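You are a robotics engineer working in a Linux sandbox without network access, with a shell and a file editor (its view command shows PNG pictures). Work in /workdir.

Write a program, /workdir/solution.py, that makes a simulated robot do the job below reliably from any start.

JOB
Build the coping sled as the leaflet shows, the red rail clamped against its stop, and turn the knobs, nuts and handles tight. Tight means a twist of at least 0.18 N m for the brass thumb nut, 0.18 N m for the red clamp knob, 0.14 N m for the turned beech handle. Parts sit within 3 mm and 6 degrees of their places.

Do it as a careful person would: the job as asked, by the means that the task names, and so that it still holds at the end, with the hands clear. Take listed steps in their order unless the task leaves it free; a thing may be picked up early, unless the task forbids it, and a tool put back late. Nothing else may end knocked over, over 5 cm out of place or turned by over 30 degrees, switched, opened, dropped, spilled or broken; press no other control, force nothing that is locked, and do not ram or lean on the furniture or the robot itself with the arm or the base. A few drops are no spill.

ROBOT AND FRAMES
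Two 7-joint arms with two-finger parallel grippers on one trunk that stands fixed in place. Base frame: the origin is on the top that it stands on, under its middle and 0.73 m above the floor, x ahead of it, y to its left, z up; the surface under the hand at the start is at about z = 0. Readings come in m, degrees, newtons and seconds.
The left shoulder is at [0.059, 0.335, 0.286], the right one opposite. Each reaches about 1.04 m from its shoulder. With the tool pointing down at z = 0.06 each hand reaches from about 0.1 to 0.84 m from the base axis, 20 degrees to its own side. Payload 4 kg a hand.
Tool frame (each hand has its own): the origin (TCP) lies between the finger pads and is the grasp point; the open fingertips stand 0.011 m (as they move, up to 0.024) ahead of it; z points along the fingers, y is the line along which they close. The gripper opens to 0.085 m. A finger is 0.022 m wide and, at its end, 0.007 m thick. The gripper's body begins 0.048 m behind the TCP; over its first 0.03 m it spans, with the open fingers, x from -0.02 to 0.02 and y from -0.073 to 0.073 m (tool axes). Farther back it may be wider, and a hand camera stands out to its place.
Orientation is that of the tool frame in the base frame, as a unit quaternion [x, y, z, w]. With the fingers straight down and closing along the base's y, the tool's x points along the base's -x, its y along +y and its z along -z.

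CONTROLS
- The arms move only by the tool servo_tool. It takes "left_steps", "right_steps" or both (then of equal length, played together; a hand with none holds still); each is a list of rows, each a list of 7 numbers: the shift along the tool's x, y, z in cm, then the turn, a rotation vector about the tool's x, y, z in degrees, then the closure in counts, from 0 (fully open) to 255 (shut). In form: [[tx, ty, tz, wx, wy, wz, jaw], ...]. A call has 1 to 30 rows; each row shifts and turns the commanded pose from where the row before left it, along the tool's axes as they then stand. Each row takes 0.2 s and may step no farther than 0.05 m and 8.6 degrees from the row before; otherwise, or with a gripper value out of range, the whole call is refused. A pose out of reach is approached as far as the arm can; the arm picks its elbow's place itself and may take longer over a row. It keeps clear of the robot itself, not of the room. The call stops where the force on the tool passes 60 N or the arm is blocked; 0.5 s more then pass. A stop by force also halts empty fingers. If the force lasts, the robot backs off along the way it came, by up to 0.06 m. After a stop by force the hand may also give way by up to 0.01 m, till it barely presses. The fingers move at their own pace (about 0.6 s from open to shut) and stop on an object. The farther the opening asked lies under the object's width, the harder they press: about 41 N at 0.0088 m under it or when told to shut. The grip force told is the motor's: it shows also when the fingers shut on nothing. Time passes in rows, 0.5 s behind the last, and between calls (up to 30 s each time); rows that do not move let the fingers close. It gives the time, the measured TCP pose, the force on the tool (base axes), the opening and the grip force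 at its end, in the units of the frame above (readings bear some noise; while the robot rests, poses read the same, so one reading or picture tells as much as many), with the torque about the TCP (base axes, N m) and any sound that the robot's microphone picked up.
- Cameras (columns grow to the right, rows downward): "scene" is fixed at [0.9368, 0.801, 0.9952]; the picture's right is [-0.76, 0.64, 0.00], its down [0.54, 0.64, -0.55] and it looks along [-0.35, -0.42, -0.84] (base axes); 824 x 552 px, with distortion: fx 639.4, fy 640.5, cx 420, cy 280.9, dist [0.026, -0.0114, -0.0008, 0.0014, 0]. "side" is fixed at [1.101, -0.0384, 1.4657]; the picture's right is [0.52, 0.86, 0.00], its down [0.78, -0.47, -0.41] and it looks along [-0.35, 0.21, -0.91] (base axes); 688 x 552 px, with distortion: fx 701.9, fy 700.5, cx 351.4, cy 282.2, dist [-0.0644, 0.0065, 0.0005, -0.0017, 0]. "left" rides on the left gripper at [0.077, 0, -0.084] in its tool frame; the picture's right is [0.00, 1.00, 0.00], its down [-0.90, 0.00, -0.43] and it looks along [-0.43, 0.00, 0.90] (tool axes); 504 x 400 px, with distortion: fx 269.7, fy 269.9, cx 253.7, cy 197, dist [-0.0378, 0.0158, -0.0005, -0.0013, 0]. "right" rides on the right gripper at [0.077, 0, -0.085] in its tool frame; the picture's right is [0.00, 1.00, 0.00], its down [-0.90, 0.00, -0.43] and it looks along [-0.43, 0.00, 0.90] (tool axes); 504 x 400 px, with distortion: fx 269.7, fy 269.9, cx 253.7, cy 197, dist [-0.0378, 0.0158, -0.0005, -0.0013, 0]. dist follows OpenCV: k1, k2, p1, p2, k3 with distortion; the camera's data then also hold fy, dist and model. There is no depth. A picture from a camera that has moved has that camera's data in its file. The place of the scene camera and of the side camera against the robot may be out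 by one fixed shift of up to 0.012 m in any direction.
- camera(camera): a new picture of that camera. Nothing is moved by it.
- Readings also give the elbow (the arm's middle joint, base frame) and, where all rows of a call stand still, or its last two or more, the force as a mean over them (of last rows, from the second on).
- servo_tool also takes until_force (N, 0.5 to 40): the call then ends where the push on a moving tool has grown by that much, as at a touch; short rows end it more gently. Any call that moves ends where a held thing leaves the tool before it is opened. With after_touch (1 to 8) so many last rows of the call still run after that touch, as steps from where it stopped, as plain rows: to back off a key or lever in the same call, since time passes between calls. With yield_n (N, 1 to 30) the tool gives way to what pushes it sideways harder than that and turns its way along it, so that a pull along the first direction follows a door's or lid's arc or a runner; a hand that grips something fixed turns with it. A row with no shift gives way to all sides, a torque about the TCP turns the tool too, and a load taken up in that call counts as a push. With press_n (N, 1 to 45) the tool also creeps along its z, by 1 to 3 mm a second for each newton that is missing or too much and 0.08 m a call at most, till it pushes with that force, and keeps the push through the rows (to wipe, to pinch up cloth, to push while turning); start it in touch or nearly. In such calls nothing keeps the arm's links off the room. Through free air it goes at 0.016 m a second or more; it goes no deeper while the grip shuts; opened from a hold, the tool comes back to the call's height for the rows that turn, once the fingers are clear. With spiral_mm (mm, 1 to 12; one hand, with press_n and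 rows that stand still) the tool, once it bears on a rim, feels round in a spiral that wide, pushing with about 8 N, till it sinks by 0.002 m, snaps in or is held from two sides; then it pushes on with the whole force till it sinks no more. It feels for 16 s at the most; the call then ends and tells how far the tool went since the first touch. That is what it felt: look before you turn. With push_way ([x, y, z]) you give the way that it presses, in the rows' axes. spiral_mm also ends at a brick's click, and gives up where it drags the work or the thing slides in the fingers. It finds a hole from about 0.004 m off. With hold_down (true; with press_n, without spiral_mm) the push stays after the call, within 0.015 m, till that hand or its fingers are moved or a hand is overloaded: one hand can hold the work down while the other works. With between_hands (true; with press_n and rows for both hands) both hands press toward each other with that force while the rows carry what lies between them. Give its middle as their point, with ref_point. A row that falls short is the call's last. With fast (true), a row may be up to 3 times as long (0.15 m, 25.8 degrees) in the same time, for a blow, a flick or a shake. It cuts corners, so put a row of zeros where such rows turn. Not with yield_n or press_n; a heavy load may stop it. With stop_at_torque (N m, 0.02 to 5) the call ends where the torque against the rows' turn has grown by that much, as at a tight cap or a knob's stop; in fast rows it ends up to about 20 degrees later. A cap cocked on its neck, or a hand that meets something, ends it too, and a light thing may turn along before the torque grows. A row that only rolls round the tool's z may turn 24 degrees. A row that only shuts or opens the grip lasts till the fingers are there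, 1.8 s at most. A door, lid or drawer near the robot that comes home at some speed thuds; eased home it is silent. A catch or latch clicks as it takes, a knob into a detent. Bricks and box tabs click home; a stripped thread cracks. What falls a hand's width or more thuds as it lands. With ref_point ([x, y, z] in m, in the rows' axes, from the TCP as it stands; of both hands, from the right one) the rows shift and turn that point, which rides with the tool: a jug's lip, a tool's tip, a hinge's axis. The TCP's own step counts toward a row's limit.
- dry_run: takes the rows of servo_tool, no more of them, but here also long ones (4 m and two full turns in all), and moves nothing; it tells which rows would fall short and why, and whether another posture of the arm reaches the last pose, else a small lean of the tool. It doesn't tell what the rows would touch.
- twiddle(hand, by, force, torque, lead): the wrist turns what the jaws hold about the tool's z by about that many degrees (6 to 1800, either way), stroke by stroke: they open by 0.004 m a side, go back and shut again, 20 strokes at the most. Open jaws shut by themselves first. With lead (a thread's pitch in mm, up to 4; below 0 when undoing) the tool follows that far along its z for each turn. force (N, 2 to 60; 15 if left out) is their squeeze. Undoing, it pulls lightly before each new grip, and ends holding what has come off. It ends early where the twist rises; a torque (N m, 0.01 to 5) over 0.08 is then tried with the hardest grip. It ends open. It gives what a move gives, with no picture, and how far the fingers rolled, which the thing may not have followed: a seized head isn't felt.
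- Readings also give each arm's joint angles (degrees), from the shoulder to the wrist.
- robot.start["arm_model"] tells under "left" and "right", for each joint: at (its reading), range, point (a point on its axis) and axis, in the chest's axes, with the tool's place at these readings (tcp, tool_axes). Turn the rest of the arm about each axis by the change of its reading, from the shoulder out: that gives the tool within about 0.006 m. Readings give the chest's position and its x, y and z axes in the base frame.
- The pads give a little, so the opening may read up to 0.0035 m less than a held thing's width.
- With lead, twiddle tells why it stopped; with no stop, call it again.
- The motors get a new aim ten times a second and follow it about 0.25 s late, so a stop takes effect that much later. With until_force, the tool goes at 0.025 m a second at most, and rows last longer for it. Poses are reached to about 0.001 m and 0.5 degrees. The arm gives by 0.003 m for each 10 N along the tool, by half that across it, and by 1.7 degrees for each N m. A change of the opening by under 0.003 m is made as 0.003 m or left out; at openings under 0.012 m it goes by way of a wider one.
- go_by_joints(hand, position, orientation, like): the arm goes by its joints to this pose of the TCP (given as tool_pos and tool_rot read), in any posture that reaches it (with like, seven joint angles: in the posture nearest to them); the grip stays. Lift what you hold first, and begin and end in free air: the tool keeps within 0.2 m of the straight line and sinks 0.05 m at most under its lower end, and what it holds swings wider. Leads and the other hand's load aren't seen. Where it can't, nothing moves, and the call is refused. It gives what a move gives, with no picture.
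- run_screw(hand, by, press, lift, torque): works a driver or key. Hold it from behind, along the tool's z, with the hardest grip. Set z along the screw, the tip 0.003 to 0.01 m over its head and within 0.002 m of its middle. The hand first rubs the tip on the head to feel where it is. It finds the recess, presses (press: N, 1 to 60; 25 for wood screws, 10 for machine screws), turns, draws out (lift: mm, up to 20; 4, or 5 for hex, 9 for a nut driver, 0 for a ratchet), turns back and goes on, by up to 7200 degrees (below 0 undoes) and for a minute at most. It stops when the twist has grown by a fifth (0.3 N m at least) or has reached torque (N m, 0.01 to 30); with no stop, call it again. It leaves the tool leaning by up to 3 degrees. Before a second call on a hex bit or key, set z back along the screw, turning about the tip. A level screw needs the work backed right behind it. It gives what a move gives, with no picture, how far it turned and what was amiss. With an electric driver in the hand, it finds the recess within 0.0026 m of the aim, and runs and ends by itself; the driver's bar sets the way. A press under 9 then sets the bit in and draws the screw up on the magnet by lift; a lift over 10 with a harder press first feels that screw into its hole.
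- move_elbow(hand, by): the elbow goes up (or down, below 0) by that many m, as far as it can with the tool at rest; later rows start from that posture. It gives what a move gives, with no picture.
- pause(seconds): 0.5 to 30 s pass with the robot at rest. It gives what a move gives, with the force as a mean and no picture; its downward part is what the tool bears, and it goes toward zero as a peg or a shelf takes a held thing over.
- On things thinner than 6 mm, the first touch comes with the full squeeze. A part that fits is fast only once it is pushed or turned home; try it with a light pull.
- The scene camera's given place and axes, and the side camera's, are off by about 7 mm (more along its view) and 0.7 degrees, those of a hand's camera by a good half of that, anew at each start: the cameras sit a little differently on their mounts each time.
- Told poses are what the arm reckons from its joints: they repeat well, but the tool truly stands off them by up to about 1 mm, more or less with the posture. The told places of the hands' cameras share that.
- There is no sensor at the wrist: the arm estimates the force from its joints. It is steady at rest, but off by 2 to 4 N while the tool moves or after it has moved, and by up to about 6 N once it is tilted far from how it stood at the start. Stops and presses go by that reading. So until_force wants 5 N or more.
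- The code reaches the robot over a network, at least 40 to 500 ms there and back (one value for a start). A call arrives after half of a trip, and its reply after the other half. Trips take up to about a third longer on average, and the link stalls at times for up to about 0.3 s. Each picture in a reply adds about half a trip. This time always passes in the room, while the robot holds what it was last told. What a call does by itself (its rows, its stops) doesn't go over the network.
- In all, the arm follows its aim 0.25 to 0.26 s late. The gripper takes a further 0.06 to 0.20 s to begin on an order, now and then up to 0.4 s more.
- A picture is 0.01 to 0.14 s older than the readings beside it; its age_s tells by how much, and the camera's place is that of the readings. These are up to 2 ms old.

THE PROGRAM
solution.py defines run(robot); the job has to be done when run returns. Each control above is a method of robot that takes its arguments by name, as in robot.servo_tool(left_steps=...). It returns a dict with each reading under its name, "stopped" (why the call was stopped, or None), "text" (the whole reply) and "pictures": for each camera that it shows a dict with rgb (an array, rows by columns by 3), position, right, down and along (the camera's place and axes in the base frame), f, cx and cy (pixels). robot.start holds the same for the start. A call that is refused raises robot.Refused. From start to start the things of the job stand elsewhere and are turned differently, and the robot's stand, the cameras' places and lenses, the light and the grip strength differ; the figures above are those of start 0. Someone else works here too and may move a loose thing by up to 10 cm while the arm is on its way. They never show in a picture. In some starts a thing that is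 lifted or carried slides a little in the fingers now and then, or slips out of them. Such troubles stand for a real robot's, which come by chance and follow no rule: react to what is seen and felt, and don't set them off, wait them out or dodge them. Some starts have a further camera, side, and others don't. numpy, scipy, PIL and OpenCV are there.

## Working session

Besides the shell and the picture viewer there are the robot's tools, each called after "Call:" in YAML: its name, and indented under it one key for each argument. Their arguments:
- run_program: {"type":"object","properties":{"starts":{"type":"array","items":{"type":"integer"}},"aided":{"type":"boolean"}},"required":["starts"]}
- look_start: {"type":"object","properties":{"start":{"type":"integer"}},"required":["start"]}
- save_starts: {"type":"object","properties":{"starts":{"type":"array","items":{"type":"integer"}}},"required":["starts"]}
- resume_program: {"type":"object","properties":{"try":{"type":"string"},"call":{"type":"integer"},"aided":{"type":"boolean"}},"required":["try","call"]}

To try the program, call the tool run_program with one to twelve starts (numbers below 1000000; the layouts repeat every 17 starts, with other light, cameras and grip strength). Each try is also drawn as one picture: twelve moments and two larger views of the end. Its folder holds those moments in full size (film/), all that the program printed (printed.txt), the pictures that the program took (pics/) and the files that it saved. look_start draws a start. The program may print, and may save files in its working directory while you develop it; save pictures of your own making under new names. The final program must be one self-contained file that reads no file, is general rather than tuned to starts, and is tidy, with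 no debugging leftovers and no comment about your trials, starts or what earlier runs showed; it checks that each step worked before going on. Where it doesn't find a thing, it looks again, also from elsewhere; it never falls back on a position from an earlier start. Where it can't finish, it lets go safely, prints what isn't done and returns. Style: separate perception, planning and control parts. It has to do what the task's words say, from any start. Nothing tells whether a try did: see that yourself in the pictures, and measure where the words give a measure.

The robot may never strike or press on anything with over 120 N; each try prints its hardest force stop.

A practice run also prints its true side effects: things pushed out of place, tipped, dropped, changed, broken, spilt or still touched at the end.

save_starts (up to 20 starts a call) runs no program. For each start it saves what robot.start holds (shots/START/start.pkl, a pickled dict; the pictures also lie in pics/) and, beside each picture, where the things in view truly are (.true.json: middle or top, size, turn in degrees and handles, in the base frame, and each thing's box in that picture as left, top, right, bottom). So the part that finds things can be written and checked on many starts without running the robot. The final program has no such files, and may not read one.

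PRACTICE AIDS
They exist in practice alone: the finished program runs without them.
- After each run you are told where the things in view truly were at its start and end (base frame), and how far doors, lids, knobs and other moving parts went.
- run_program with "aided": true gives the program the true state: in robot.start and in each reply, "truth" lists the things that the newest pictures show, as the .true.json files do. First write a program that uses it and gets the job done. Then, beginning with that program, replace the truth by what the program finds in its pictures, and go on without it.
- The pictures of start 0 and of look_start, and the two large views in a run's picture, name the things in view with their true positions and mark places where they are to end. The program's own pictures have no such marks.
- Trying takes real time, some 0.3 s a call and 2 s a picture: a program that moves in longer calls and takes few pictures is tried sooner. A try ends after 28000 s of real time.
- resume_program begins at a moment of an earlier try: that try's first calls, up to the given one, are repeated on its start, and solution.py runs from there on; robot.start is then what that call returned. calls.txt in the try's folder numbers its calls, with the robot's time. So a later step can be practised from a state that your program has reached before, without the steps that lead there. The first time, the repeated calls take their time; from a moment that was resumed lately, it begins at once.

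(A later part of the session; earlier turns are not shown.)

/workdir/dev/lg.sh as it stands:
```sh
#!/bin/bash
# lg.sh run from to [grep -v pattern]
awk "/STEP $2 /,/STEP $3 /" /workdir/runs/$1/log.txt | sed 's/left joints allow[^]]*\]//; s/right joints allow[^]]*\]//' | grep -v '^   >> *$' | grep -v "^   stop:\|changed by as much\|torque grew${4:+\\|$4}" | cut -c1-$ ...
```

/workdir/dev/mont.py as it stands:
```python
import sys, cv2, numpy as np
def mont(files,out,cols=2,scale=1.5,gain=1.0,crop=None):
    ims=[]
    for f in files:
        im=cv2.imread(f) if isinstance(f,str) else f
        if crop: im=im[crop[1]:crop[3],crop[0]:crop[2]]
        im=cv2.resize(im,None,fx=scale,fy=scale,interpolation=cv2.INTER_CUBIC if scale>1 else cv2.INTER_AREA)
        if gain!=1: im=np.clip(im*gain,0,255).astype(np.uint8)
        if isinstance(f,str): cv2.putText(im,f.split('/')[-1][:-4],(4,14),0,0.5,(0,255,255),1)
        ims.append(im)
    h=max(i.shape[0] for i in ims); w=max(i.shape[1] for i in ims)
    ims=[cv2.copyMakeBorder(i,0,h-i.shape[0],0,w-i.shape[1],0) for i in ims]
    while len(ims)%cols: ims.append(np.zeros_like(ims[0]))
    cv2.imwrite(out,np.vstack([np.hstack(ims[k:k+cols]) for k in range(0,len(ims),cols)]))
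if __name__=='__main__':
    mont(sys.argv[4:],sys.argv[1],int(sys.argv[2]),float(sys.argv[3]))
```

```bash
cd /workdir; W=200 dev/lg.sh 016_start3 13 99 "fly" | head -70 | cut -c1-170; python3 dev/mont.py /tmp/m.png 2 0.75 runs/016_start2/v064_watch.jpg runs/016_start2/v062_watch.jpg
```

```text
STEP 13 visor clock 938.7 real 2002 cpu 85
  t=939 move visor [ 0.569 -0.244  0.022] tilt 0 sc 0.79 left c2.0 tilts 30/30 w48 gaps 8/4 drop 0 -> place
   w072 base 0.74 [ 0.  0. -0.] [0. 0. 0.] slack [-0.5  0.4 -0.4] | visor 0.69 [ 1.   0.6 -0. ] [ 0.1  0.1 -0.1]
   gripped w 47.9/47.7 F 38.7 off [ 0.  -0.1  0.3]
   w073 base 0.16 [-1.1 -0.2  0. ] [-0.  0.  0.] slack [-0.2 -1.   0.5] | held 0.67 [-0.3 -0.1 -0.2] [ 0.   0.3 -0.1]
   looked round [0.569 0.19  0.   ] missing {}
   w077 base 0.21 [-1.5 -0.4 -0. ] [ 0.  -0.   0.1] slack [ 0.1 -1.5  0.5] | held 0.68 [-0.1 -0.  -0. ] [ 0. -0.  0.]
   w078 base 0.21 [ 0.  0. -0.] [ 0. -0.  0.] slack [-0.9  0.3 -0.8] | held 0.77 [ 0. -0. -0.] [ 0.  -0.1 -0. ]
   w079 base 0.21 [0. 0. 0.] [-0.  0. -0.] slack [-0.9 -0.  -0.2] | visor 0.65 [ 0.9 -1.   0. ] [0.1 0.1 0.4]
  t=1001 move visor [ 0.57  -0.245  0.022] tilt 0 sc 0.65 left c2.0 tilts 30/30 w48 gaps 8/4 drop 0 -> place
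   w080 base 0.21 [0. 0. 0.] [-0.  0. -0.] slack [-1.  -0.  -0.4] | visor 0.63 [ 0.5  0.1 -0. ] [ 0.1  0.3 -0. ]
   gripped w 47.9/47.7 F 38.5 off [0.  0.4 0.7]
   w081 base 0.18 [-0.4 -0.1 -0. ] [-0. -0.  0.] slack [ 0.  -1.2  0.1] | held 0.63 [-0.3  0.  -0.2] [0.  0.4 0. ]
   looked round [ 0.568  0.19  -0.   ] missing {}
   w085 base 0.20 [-1.5 -0.6 -0. ] [ 0.  -0.   0.2] slack [ 0.1 -0.9  0.3] | held 0.67 [-0.  0. -0.] [-0. -0.  0.]
   w086 base 0.20 [ 0.  0. -0.] [ 0. -0.  0.] slack [-1.1  0.3 -0.8] | held 0.79 [ 2.6 -0.   3. ] [ 0.  -0.6  0.1]
   w087 base 0.20 [0. 0. 0.] [-0.  0. -0.] slack [-0.6  0.2  0. ] | visor 0.62 [ 1.1 -0.7  0. ] [-0.   0.   0.1]
  t=1060 move visor [ 0.571 -0.245  0.022] tilt 0 sc 0.62 left c2.0 tilts 30/30 w48 gaps 8/4 drop 0 -> place
   w088 base 0.20 [0. 0. 0.] [-0.  0. -0.] slack [-0.8  0.4 -0.4] | visor 0.62 [ 0.7  0.1 -0. ] [0.1 0.1 0.1]
   gripped w 47.9/47.7 F 38.7 off [-0.2 -0.3 -0.1]
   w089 base 0.19 [-0.3 -0.   0. ] [-0.  0.  0.] slack [-0.1 -1.   0.7] | held 0.66 [-0.3  0.  -0.2] [ 0.1 -0.   0.3]
   looked round [0.568 0.19  0.   ] missing {}
   w093 base 0.20 [-1.2 -0.5 -0. ] [ 0.  -0.   0.2] slack [-0.2 -1.   0.7] | held 0.67 [-0. -0. -0.] [0. 0. 0.]
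   w094 base 0.20 [ 0.  0. -0.] [ 0. -0. -0.] slack [-1.   0.1 -0. ] | held 0.76 [ 0.1 -0.   0. ] [ 0.  -0.1 -0. ]
   w095 base 0.20 [0. 0. 0.] [-0.  0. -0.] slack [-0.6  0.2 -0.2] | visor 0.60 [ 0.4 -0.6  0. ] [-0.   0.2  0.1]
  t=1120 move visor [ 0.571 -0.246  0.022] tilt 0 sc 0.60 left c2.0 tilts 30/30 w48 gaps 8/4 drop 0 -> place
   w096 base 0.20 [0. 0. 0.] [-0.  0. -0.] slack [-0.8  0.2 -0.4] | visor 0.59 [ 0.1  0.  -0. ] [0.2 0.4 0. ]
   gripped w 47.9/47.7 F 38.1 off [-0.2 -0.5 -0.4]
   w097 base 0.17 [-0.4 -0.2  0. ] [-0.   0.   0.1] slack [-0.  -1.2  0.5] | held 0.62 [-0.3 -0.  -0.2] [-0.  -0.2 -0.1]
   looked round [0.569 0.19  0.   ] missing {}
   w101 base 0.20 [-1.5 -0.4 -0. ] [ 0.  -0.   0.1] slack [-0.3 -0.8  0.4] | held 0.67 [-0. -0. -0.] [ 0. -0.  0.]
   w102 base 0.20 [ 0.  0. -0.] [ 0. -0. -0.] slack [-0.7  0.   0.1] | held 0.75 [ 0.1 -0.   0. ] [ 0.  -0.1 -0. ]
   w103 base 0.20 [0. 0. 0.] [-0.  0. -0.] slack [-0.9  0.  -0.1] | visor 0.60 [ 0.2  0.2 -0. ] [ 0.   0.4 -0.1]
  t=1179 move visor [ 0.572 -0.246  0.022] tilt 0 sc 0.60 left c2.0 tilts 30/30 w48 gaps 8/4 drop 0 -> place
   w104 base 0.20 [0. 0. 0.] [-0.  0. -0.] slack [-0.6 -0.  -0.4] | visor 0.63 [-0.1 -0.2 -0. ] [0.1 0.5 0. ]
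   gripped w 47.9/47.7 F 39.1 off [0.2 0.4 0.4]
   w105 base 0.20 [-0.1 -0.3 -0. ] [-0.  -0.   0.1] slack [-0.1 -1.3  0.5] | held 0.61 [-0.3 -0.  -0.2] [ 0.  -0.1  0.1]
   looked round [ 0.568  0.19  -0.   ] missing {}
   w109 base 0.21 [-1.8 -0.4 -0. ] [ 0.  -0.   0.1] slack [-0.2 -1.   0.2] | held 0.70 [2.2 0.  4.4] [-0.  -0.7  0.1]
   w110 base 0.21 [ 0.  0. -0.] [ 0. -0.  0.] slack [-0.4  0.1  0.2] | held 0.77 [ 0.1 -0.   0. ] [ 0. -0. -0.]
   w111 base 0.21 [0. 0. 0.] [-0.  0. -0.] slack [-1.1 -0.3 -0.2] | visor 0.60 [ 0.3 -0.7  0. ] [ 0.   0.1 -0. ]
  t=1238 move visor [ 0.572 -0.246  0.022] tilt 0 sc 0.60 left c2.0 tilts 30/30 w48 gaps 8/4 drop 0 -> place
   w112 base 0.21 [0. 0. 0.] [-0.  0. -0.] slack [-0.6  0.1 -0.6] | visor 0.62 [0.2 0.1 0. ] [ 0.   0.2 -0. ]
   gripped w 47.9/47.7 F 39.3 off [0.  0.1 0.5]
   w113 base 0.21 [-0.3 -0.1 -0. ] [-0.  -0.   0.1] slack [-0.1 -1.1  0.4] | held 0.67 [-0.1  0.  -0.1] [0.1 0.  0.4]
   looked round [ 0.568  0.19  -0.   ] missing {}
   w117 base 0.19 [-1.3 -0.6 -0. ] [ 0.  -0.   0.2] slack [ 0.  -1.2 -0.1] | held 0.66 [-0. -0. -0.] [0. 0. 0.]
   >> stopped in row 19 (left hand): the held thing left the tool; the commanded pose is now the measured one
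   MISHAP the visor slipped out
   looked round [ 0.571 -0.193  0.139] missing {}
  t=1302 move visor [ 0.571 -0.153  0.012] tilt 0 sc 0.80 right c2.8 tilts 0/0 w48 gaps 8/4 drop 0 -> rest 0 [0.545 0.025 0.004]
   w121 base 0.19 [0. 0. 0.] [-0. -0. -0.] slack [-0.1 -0.5  0.1] | visor 0.81 [-0.  -0.1  0. ] [-0.   0.2 -0. ]
   gripped w 47.9/47.7 F 38.2 off [0.1 0.1 0.8]
   w122 base 0.72 [ 0.3 -0.2  0. ] [ 0.   0.  -0.1] slack [-0.7 -1.1 -0.5] | held 0.66 [ 0.  -0.  -0.1] [ 0.  -0.2  0. ]
   w123 base 0.71 [-0.1  0.3  0. ] [-0.  0. -0.] slack [-0.9 -0.9 -0.1] | visor 0.77 [ 0.3  1.  -0. ] [ 0.1 -0.1  0.1]
  t=1338 move visor [0.545 0.026 0.004] tilt 0 sc 0.77 left c0.6 tilts 0/0 w48 gaps 8/4 drop 0 -> place
   w124 base 0.72 [0.8 0.5 0. ] [0. 0. 0.] slack [-0.2 -0.7  0.5] | visor 0.77 [0.8 0.3 0. ] [ 0.2 -0.2 -0. ]
   gripped w 47.9/47.7 F 38.8 off [0.2 0.7 0.1]
   w125 base 0.21 [-0.9 -1.  -0. ] [-0. -0. -0.] slack [-0.6 -1.5  0.6] | held 0.63 [ 0.  -0.  -0.1] [0.  0.1 0.1]
   looked round [0.569 0.189 0.   ] missing {}
   w129 base 0.19 [-1.1 -0.5 -0. ] [0. 0. 0.] slack [-0.2 -0.9  0.3] | held 0.63 [ 0.  -0.  -0.1] [0.  0.1 0. ]
   w130 base 0.71 [1.1 0.9 0. ] [0.  0.  0.1] slack [-0.1 -0.1  0.3] | held 0.61 [-0.   0.  -0.1] [-0.  0.  0.]
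   w131 base 0.72 [ 0.2 -0.4  0. ] [-0.   0.  -0.1] slack [-0.3 -1.   0.3] | visor 0.75 [ 0.5 -0.1 -0. ] [ 0.1 -0.1  0. ]
  t=1399 move visor [0.546 0.026 0.004] tilt 0 sc 0.75 left c0.6 tilts 0/0 w48 gaps 8/4 drop 0 -> place
   w132 base 0.70 [-0.   0.3 -0. ] [-0.  -0.   0.1] slack [-0.1 -0.8  0.4] | visor 0.77 [ 0.4  0.2 -0. ] [0.  0.1 0. ]
   gripped w 47.9/47.7 F 39.2 off [-0.4 -0.5 -0.7]
   w133 base 0.20 [-1.6 -0.8 -0. ] [-0.  -0.  -0.1] slack [-0.2 -1.5  0.7] | held 0.62 [-0.  -0.  -0.1] [ 0.  -0.3 -0.3]
   looked round [0.568 0.19  0.   ] missing {}
   w137 base 0.19 [-1.4 -0.  -0. ] [ 0.   0.  -0.1] slack [-0.4 -1.   0.4] | held 0.62 [-0. -0. -0.] [ 0.  -0.1  0. ]
   w138 base 0.70 [1.3 0.3 0. ] [0.  0.  0.2] slack [-0.2 -0.8  0.4] | held 0.62 [-0.   0.  -0.1] [-0.   0.1  0. ]
```

View /tmp/m.png

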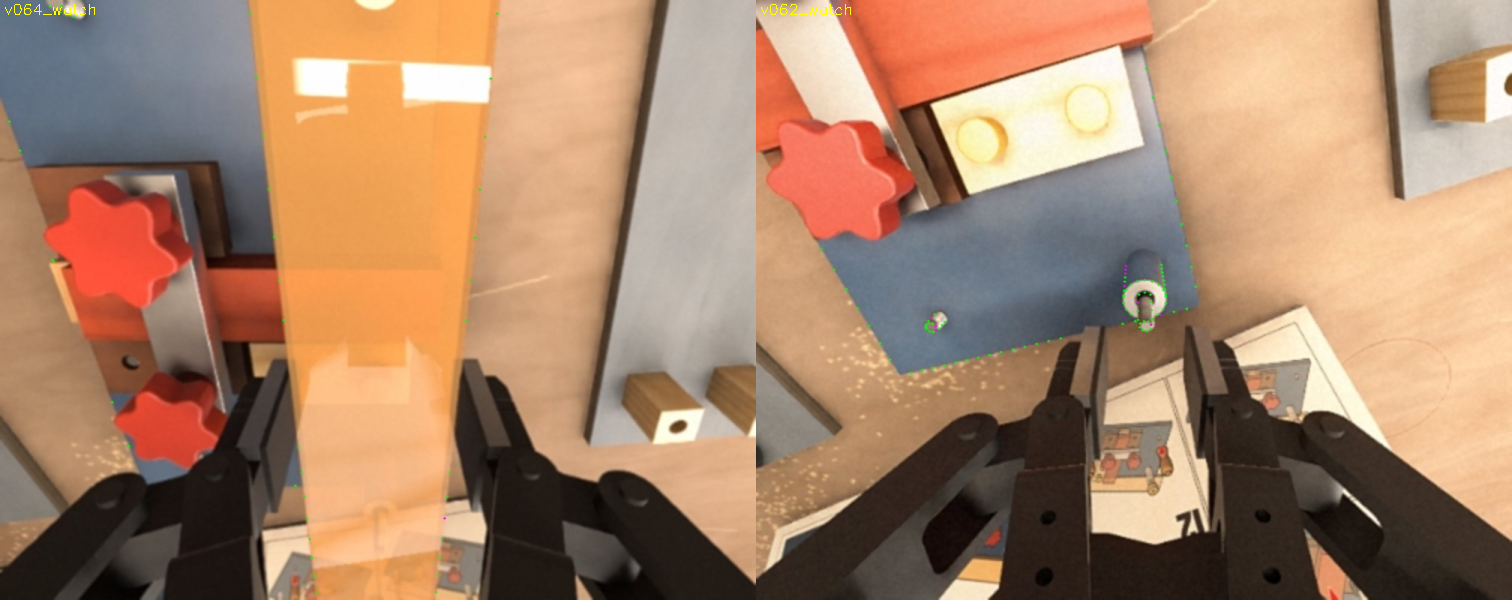

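```bash
cd /workdir; cat src/20_camera.py | sed -n '60,234p'; sed -n '118,280p' src/10_geometry.py
```

```text
    def fingers(self):
        return Thing("fingers", finger_shape(self.width), self.tool)

    @property
    def load(self):
        """The part in the hand, if there is one, in the base frame."""
        return self.held and self.held.at(self.tool @ self.held.pose)

    @property
    def pose(self):
        return self.told @ self.slack @ self.mount.error

    def pixels(self, local):
        """Pixel positions of points given in the camera's frame."""
        depth = np.maximum(local[..., 2], 1e-3)
        x, y = (local[..., 0] / depth).clip(-2, 2), (local[..., 1] / depth).clip(-2, 2)
        k1, k2, p1, p2, k3 = self.distortion[:5]
        r2 = x * x + y * y
        gain = 1 + r2 * (k1 + r2 * (k2 + r2 * k3))
        bent = np.stack([x * gain + 2 * p1 * x * y + p2 * (r2 + 2 * x * x),
                         y * gain + 2 * p2 * x * y + p1 * (r2 + 2 * y * y)], -1)
        return bent * self.focal + self.middle

    def project(self, points):
        return self.pixels(self.pose.local(points))

    def inside(self, pixels, margin):
        return ((pixels >= margin) & (pixels <= np.array(self.size[::-1]) - 1 - margin)).all(-1)

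    def sample(self, image, pixels):
        pixels = pixels.astype(np.float32)
        return cv2.remap(image, pixels[..., 0], pixels[..., 1], cv2.INTER_LINEAR, borderMode=cv2.BORDER_REPLICATE)

    def nearest_edges(self, pixels, normals, reach):
        """Along each normal: the offset (px) to the clearest edge nearby and how clear it is (0 to 1)."""
        steps = np.arange(-reach - 1.0, reach + 1.1, 0.5)
        line = pixels[:, None] + steps[:, None] * normals[:, None]
        aside = normals[:, None, ::-1] * (1, -1)
        before, here, after = (self.sample(self.smooth, line + k * aside) for k in (-1, 0, 1))
        profile = (before + here + after) / 3
        slope = np.linalg.norm(profile[:, 2:] - profile[:, :-2], axis=-1)
        along = np.linalg.norm(after - before, axis=-1)[:, 2:-2] / 2
        peak, floor = slope[:, 1:-1], 4 + 0.04 * profile[:, 2:-2].mean(-1)
        clearness = peak ** 2 / (peak ** 2 + floor ** 2 + 2 * along ** 2)
        is_peak = (peak >= slope[:, :-2]) & (peak > slope[:, 2:])
        merit = is_peak * clearness * peak ** 0.3 * np.exp(-(steps[2:-2] / reach) ** 2)
        rows, best = np.arange(len(pixels)), merit.argmax(1)
        low, top, high = (slope[rows, best + k] for k in range(3))
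        offset = steps[best + 2] + (0.25 * (low - high) / np.minimum(low - 2 * top + high, -1e-6)).clip(-0.5, 0.5)
        return offset, clearness[rows, best] * is_peak[rows, best]

    def cells(self, pixels):
        """Row and column of each pixel, and whether the picture shows the room there."""
        rows = (pixels[..., 1] + 0.5).clip(0, self.size[0] - 1).astype(np.int32)
        columns = (pixels[..., 0] + 0.5).clip(0, self.size[1] - 1).astype(np.int32)
        return rows, columns, self.inside(pixels, 1) & ~self.blind[rows, columns]

    def silhouette(self, pose, solids, margin):
        """The pixels that solids at a pose cover."""
        mask = np.zeros(self.size, np.uint8)
        placed = self.pose.inverse() @ pose
        for solid in solids:
            points = placed(solid.corners)
            if solid.radius > 0.06 or points[:, 2].min() < 0.01:
                points = np.linspace(points[:, None], points[None], 16).reshape(-1, 3)
                points = points[(np.abs(points[:, :2]).max(1) < 1.9 * points[:, 2])]
            if len(points) > 2:
                cv2.fillConvexPoly(mask, cv2.convexHull(self.pixels(points).round().astype(np.int32)), 1)
        return cv2.dilate(mask, np.ones((2 * margin + 1,) * 2, np.uint8)) > 0

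    def blind(self):
        """The pixels that the hand itself covers."""
        return self.silhouette(self.tool, self.fingers.shape.solids, 3)

    def tints(self):
        """Log(R/G), log(G/B) and the log brightness against the surroundings, at each pixel."""
        logs = np.log(self.smooth + 8)
        light = logs.mean(-1)
        coarse = np.where(self.blind, np.median(light[~self.blind]), light)[::4, ::4]
        around = cv2.resize(cv2.medianBlur((coarse * 45).astype(np.uint8), 25), self.size[::-1]) / np.float32(45)
        return np.dstack([logs[..., 0] - logs[..., 1], logs[..., 1] - logs[..., 2], light - around])

    def density(self, colour):
        middle, spread = np.float32(COLOURS[colour])
        miss = (((self.tints - middle - np.float32([*self.mount.cast, 0])) / spread) ** 2).sum(-1)
        return (1 + miss / 6) ** -4.5 / spread.prod()

    def ground_density(self):
        return 2 * sum(self.density(colour) for colour in GROUND_COLOURS) + 3

    def colour(self, name):
        """How sure it is (0 to 255) at each pixel that this colour and not the bare ground shows there."""
        if name not in self.colour_maps:
            density = self.density(name)
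            share = 2 * density / self.ground_density if name in GROUND_COLOURS else \
                density / (density + self.ground_density)
            self.colour_maps[name] = (255 * share).astype(np.uint8)
        return self.colour_maps[name]

    def edge_distances(self):
        """For each of several directions: how far (in quarter pixels) each pixel lies from an edge that runs so."""
        roots = cv2.GaussianBlur(np.sqrt(self.smooth + 4), (0, 0), 0.7)
        across, down = cv2.Sobel(roots, -1, 1, 0), cv2.Sobel(roots, -1, 0, 1)
        channel = (across ** 2 + down ** 2).argmax(-1)[..., None]
        across, down = (np.take_along_axis(slope, channel, -1)[..., 0] * 200 for slope in (across, down))
        low = max(2.2 * np.median(np.hypot(across, down)), 110)
        edges = cv2.Canny(across.astype(np.int16), down.astype(np.int16), low, 1.8 * low, L2gradient=True) > 0
        direction = (np.arctan2(down, across) / np.pi + 0.5) * EDGE_DIRECTIONS
        maps = []
        for k in range(EDGE_DIRECTIONS):
            alike = np.abs((direction - k + EDGE_DIRECTIONS / 2) % EDGE_DIRECTIONS - EDGE_DIRECTIONS / 2) < 0.95
            maps.append(cv2.distanceTransform((~(edges & alike)).astype(np.uint8), cv2.DIST_L2, 3))
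        return (np.array(maps) * 4).clip(0, 255).astype(np.uint8)


@dataclass
class Edges:
    """The outline points of a thing that one view should show, and where it does show edges."""
    points: np.ndarray  # in the base frame
    gradients: np.ndarray  # pixels across the edge for each metre that a point moves
    offsets: np.ndarray  # pixels from the point to the edge that was seen
    clearness: np.ndarray
    expected: np.ndarray
    index: np.ndarray

    def weights(self, scale):
        return self.expected * self.clearness / (1 + (self.offsets / scale) ** 2) ** 2

    def matches(self, scale):
        return (self.expected * self.clearness * np.exp(-(self.offsets / scale) ** 2)).sum()

    def rows(self, about):
        """How the offsets answer to a turn about a point and to a shift."""
        return np.hstack([np.cross(self.points - about, self.gradients), self.gradients])


def hidden(points, eye, things, shrink=0.0006):
    """Which points lie behind one of the things."""
    result = np.zeros(len(points), bool)
    if len(points):
        middle = points.mean(0)
        spread = np.linalg.norm(points - middle, axis=1).max()
        for thing in things:
            own_eye, own_middle = thing.pose.local(eye), thing.pose.local(middle)
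            ray = own_eye - own_middle
            for solid in thing.shape.solids:
                nearest = own_middle + ray * min(max((solid.centre - own_middle) @ ray / (ray @ ray), 0), 1)
                if np.linalg.norm(solid.centre - nearest) < solid.radius + spread:
                    result |= solid.hides(thing.pose.local(points), own_eye, shrink)
    return result


def find_edges(thing, view, others, reach):
    camera = view.pose
    points, tangents, expected = (a[0] for a in thing.shape.outline(thing.pose.local(camera.t)[None]))
    points, tangents = thing.pose(points), tangents @ thing.pose.R.T
    pixels = view.project(points)
    index = np.flatnonzero((expected > 0) & view.inside(pixels, 3))
    if thing.name != "fingers":
        index = index[view.cells(pixels[index])[2]]
    index = index[~hidden(points[index], camera.t, [thing])]
    in_hand = [view.load] if view.held and view.held.shape is not thing.shape else []
    index = index[~hidden(points[index], camera.t, [*others, *in_hand], -0.0008)]
    points, tangents, pixels = points[index], tangents[index], pixels[index]
    if not len(index):
        return Edges(points, points, *np.zeros((3, 0)), index)
    jacobian = (view.project(points[:, None] + 1e-4 * np.eye(3)) - pixels[:, None]) / 1e-4
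    normals = unit(np.einsum("nk,nkp->np", tangents, jacobian))[:, ::-1] * (1, -1)
    offsets, clearness = view.nearest_edges(pixels, normals, reach)
    return Edges(points, np.einsum("nkp,np->nk", jacobian, normals), offsets, clearness, expected[index], index)


    def surface(self, spacing):
        """Points spread over the solid's surface, its corners and edges before all others."""
        edges, faces = [self.corners], []
        for triangle in self.triangles:
            count = int(np.linalg.norm(triangle - np.roll(triangle, 1, 0), axis=1).max() / spacing * 2) + 1
            a, b = np.triu_indices(count + 1)
            shares = np.c_[a, b - a, count - b] / count
            edges.append(shares[shares.min(1) == 0] @ triangle)
            faces.append(shares @ triangle)
        points = np.vstack(edges + faces)
        first = np.unique((points / spacing).round(), axis=0, return_index=True)[1]
        return points[np.union1d(first, np.arange(len(self.corners)))]

    def hides(self, points, eye, shrink):
        """Which points the solid, made smaller by shrink, hides from the eye."""
        start = points @ self.planes[:, :3].T + self.planes[:, 3] + shrink
        rate = (eye - points) @ self.planes[:, :3].T
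        cross = -start / np.where(np.abs(rate) < 1e-9, 1e-9, rate)
        enter = np.where(rate < 0, cross, 0).max(1)
        leave = np.where(rate >= 0, cross, 1).min(1)
        return enter < leave


class Shape:
    """A rigid body as convex solids, with the creases and round flanks that make its outline in a picture."""

    def __init__(self, spacing=3.0, coloured=1):
        self.spacing = spacing  # of the outline's points
        self.coloured = coloured  # how many of the solids, from the first, have its colour
        self.solids = []
        self.creases = np.zeros((0, 15))  # point, tangent, both faces' normals, both faces' widths, 1 at a hole
        self.flanks = np.zeros((0, 6))  # x, y, z of a section's middle, its radius, the normal's radial and axial part

    def add_creases(self, points, tangents, normals_a, normals_b, width_a, width_b, hole=0):
        columns = [np.broadcast_to(c, (len(points), 3)) for c in
                   (points * MM, tangents, normals_a, normals_b, (width_a * MM, width_b * MM, hole))]
        self.creases = np.vstack([self.creases, np.hstack(columns)])

    def add_solid(self, corners):
        self.solids.append(Solid(np.array(corners, float) * MM))
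        return self

    def add_block(self, xs, ys, zs):
        return self.add_solid(list(itertools.product(xs, ys, zs)))

    def box(self, size, at=(0, 0, 0), axes=np.eye(3)):
        size, at = np.array(size, float), np.array(at, float)
        for along, a, b in ((0, 1, 2), (1, 2, 0), (2, 0, 1)):
            count = int(np.clip(size[along] / self.spacing, 2, 24))
            line = np.outer((np.arange(count) + 1) / (count + 1) - 0.5, axes[along] * size[along])
            for side_a, side_b in itertools.product((-1, 1), repeat=2):
                edge = at + (side_a * size[a] * axes[a] + side_b * size[b] * axes[b]) / 2 + line
                self.add_creases(edge, axes[along], side_a * axes[a], side_b * axes[b], size[b], size[a])
        return self.add_solid(at + np.array(list(itertools.product((-0.5, 0.5), repeat=3))) * size @ axes)

    def ring(self, radius):
        angles = np.linspace(0, 2 * np.pi, int(np.clip(2 * np.pi * radius / self.spacing, 8, 24)), endpoint=False)
        outward = np.c_[np.cos(angles), np.sin(angles), 0 * angles]
        return outward, np.cross(UP, outward)

    def lathe(self, profile, at=(0, 0), rims=(-1, 1)):
        """A convex round body from its (z, radius) profile, with sharp rims at its foot (-1) and its top (1)."""
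        profile, middle = np.array(profile, float), np.r_[at, 0.0]
        for (z0, r0), (z1, r1) in zip(profile, profile[1:]):
            count = int(np.clip(np.hypot(z1 - z0, r1 - r0) / self.spacing, 1, 8))
            share = (np.arange(count) + 0.5) / count
            rows = np.c_[np.tile(at, (count, 1)), z0 + share * (z1 - z0), r0 + share * (r1 - r0)] * MM
            self.flanks = np.vstack([self.flanks, np.c_[rows, np.tile(unit([z1 - z0, r0 - r1]), (count, 1))]])
        for side in rims:
            (z, radius), (z_in, radius_in) = profile[:2] if side < 0 else profile[:-3:-1]
            outward, tangent = self.ring(radius)
            wall = unit(outward * abs(z - z_in) + UP * side * (radius_in - radius))
            self.add_creases(middle + outward * radius + UP * z, tangent, UP * side, wall, 2 * radius, abs(z - z_in))
        angles = np.linspace(0, 2 * np.pi, 12, endpoint=False)
        return self.add_solid([middle + (r * np.cos(a), r * np.sin(a), z) for z, r in profile for a in angles])

    def cylinder(self, radius, z0, z1, at=(0, 0), rims=(-1, 1)):
        return self.lathe([(z0, radius), (z1, radius)], at, rims)

    def hole(self, radius, z, side, at=(0, 0)):
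        outward, tangent = self.ring(radius)
        self.add_creases(np.r_[at, z] + outward * radius, tangent, UP * side, UP * side, 2 * radius, 2 * radius, 1)
        return self

    def bore(self, radius, height, at=(0, 0)):
        return self.hole(radius, height / 2, 1, at).hole(radius, -height / 2, -1, at)

    def star(self, mean, ripple, z0, z1):
        """A six-lobed grip with a lobe along x."""
        angles = np.linspace(0, 2 * np.pi, 48, endpoint=False)
        outline = (mean + ripple * np.cos(6 * angles))[:, None] * np.c_[np.cos(angles), np.sin(angles), 0 * angles]
        tangent = unit(np.roll(outline, -1, 0) - np.roll(outline, 1, 0))
        for side, z in ((-1, z0), (1, z1)):
            self.add_creases(outline + UP * z, tangent, UP * side, np.cross(tangent, UP), 2 * mean, z1 - z0)
        tip = ripple * 1.2
        for lobe in range(6):
            spin = turn(UP, 60 * lobe)
            at = spin[:2, 0] * (mean + ripple - tip)
            sections = np.c_[np.tile(at, (3, 1)), np.linspace(z0, z1, 5)[1:-1], np.full(3, tip)] * MM
            self.flanks = np.vstack([self.flanks, np.c_[sections, np.tile((1, 0), (3, 1))]])
            if lobe < 3:
                half = np.array([outline[k] for k in (-4, -1, 0, 1, 4)]) @ spin.T
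                self.add_solid([side * corner + UP * z for corner in half for side in (-1, 1) for z in (z0, z1)])
        return self

    def corners(self):
        return np.vstack([solid.corners for solid in self.solids])

    def radius(self):
        return np.linalg.norm(self.corners, axis=1).max()

    def core(self):
        """Points spread through the solids that have the shape's colour."""
        solids = self.solids[:self.coloured]
        corners = np.vstack([solid.corners for solid in solids])
        points = np.random.default_rng(0).uniform(corners.min(0), corners.max(0), (4000, 3))
        return points[np.min([solid.distance(points) for solid in solids], axis=0) < -0.001][:50]

    def skin(self):
        """Points spread over the surface."""
        return np.vstack([solid.surface(0.008) for solid in self.solids])

    def distance(self, points):
        return np.min([solid.distance(points) for solid in self.solids], axis=0)

    def sample(self, count, rng):
        """A shape with only so many of this one's outline points, for quick trials."""
        share = min(count / (len(self.creases) + 2 * len(self.flanks)), 1)
        thinned = Shape()
        thinned.creases, thinned.flanks = (rng.permutation(rows)[:round(len(rows) * share)].astype(np.float32)
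                                           for rows in (self.creases, self.flanks))
        return thinned

    def outline(self, eyes):
        """For each eye (in the shape's frame): points, tangents and weights of the edges that face it."""
        eyes = eyes[:, None, :]
        points, tangents, normal_a, normal_b = (self.creases[:, k:k + 3] for k in (0, 3, 6, 9))
        sight = eyes - points
        span = np.linalg.norm(sight, axis=-1)
        facing_a, facing_b = ((sight * normal).sum(-1) / span for normal in (normal_a, normal_b))
        weight = (np.maximum(facing_a, facing_b) > 0.02) * 1.0
        for facing, width in ((facing_a, self.creases[:, 12]), (facing_b, self.creases[:, 13])):
            weight *= np.where((facing > 0) & (facing * width < 0.009 * span), 0.3, 1)  # a face seen as a mere sliver
        all_points, all_tangents = [np.broadcast_to(points, sight.shape)], [np.broadcast_to(tangents, sight.shape)]
        weights = [weight]
        middle, (radius, radial, axial) = self.flanks[:, :3], self.flanks[:, 3:].T
        offset = eyes - middle
        cosine = (radius - axial * offset[..., 2] / radial) / (np.hypot(offset[..., 0], offset[..., 1]) + 1e-9)
        for side in (-1, 1):
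            angle = np.arctan2(offset[..., 1], offset[..., 0]) + side * np.arccos(cosine.clip(-1, 1))
            outward = np.stack([np.cos(angle), np.sin(angle), 0 * angle], -1)
            all_points.append(middle + outward * radius[:, None])
            all_tangents.append(UP * radial[:, None] - outward * axial[:, None])
            weights.append((np.abs(cosine) < 0.9) * (np.abs(unit(offset)[..., 2]) < 0.97) * 1.0)
        return np.hstack(all_points), np.hstack(all_tangents), np.hstack(weights)


@dataclass(eq=False)
```

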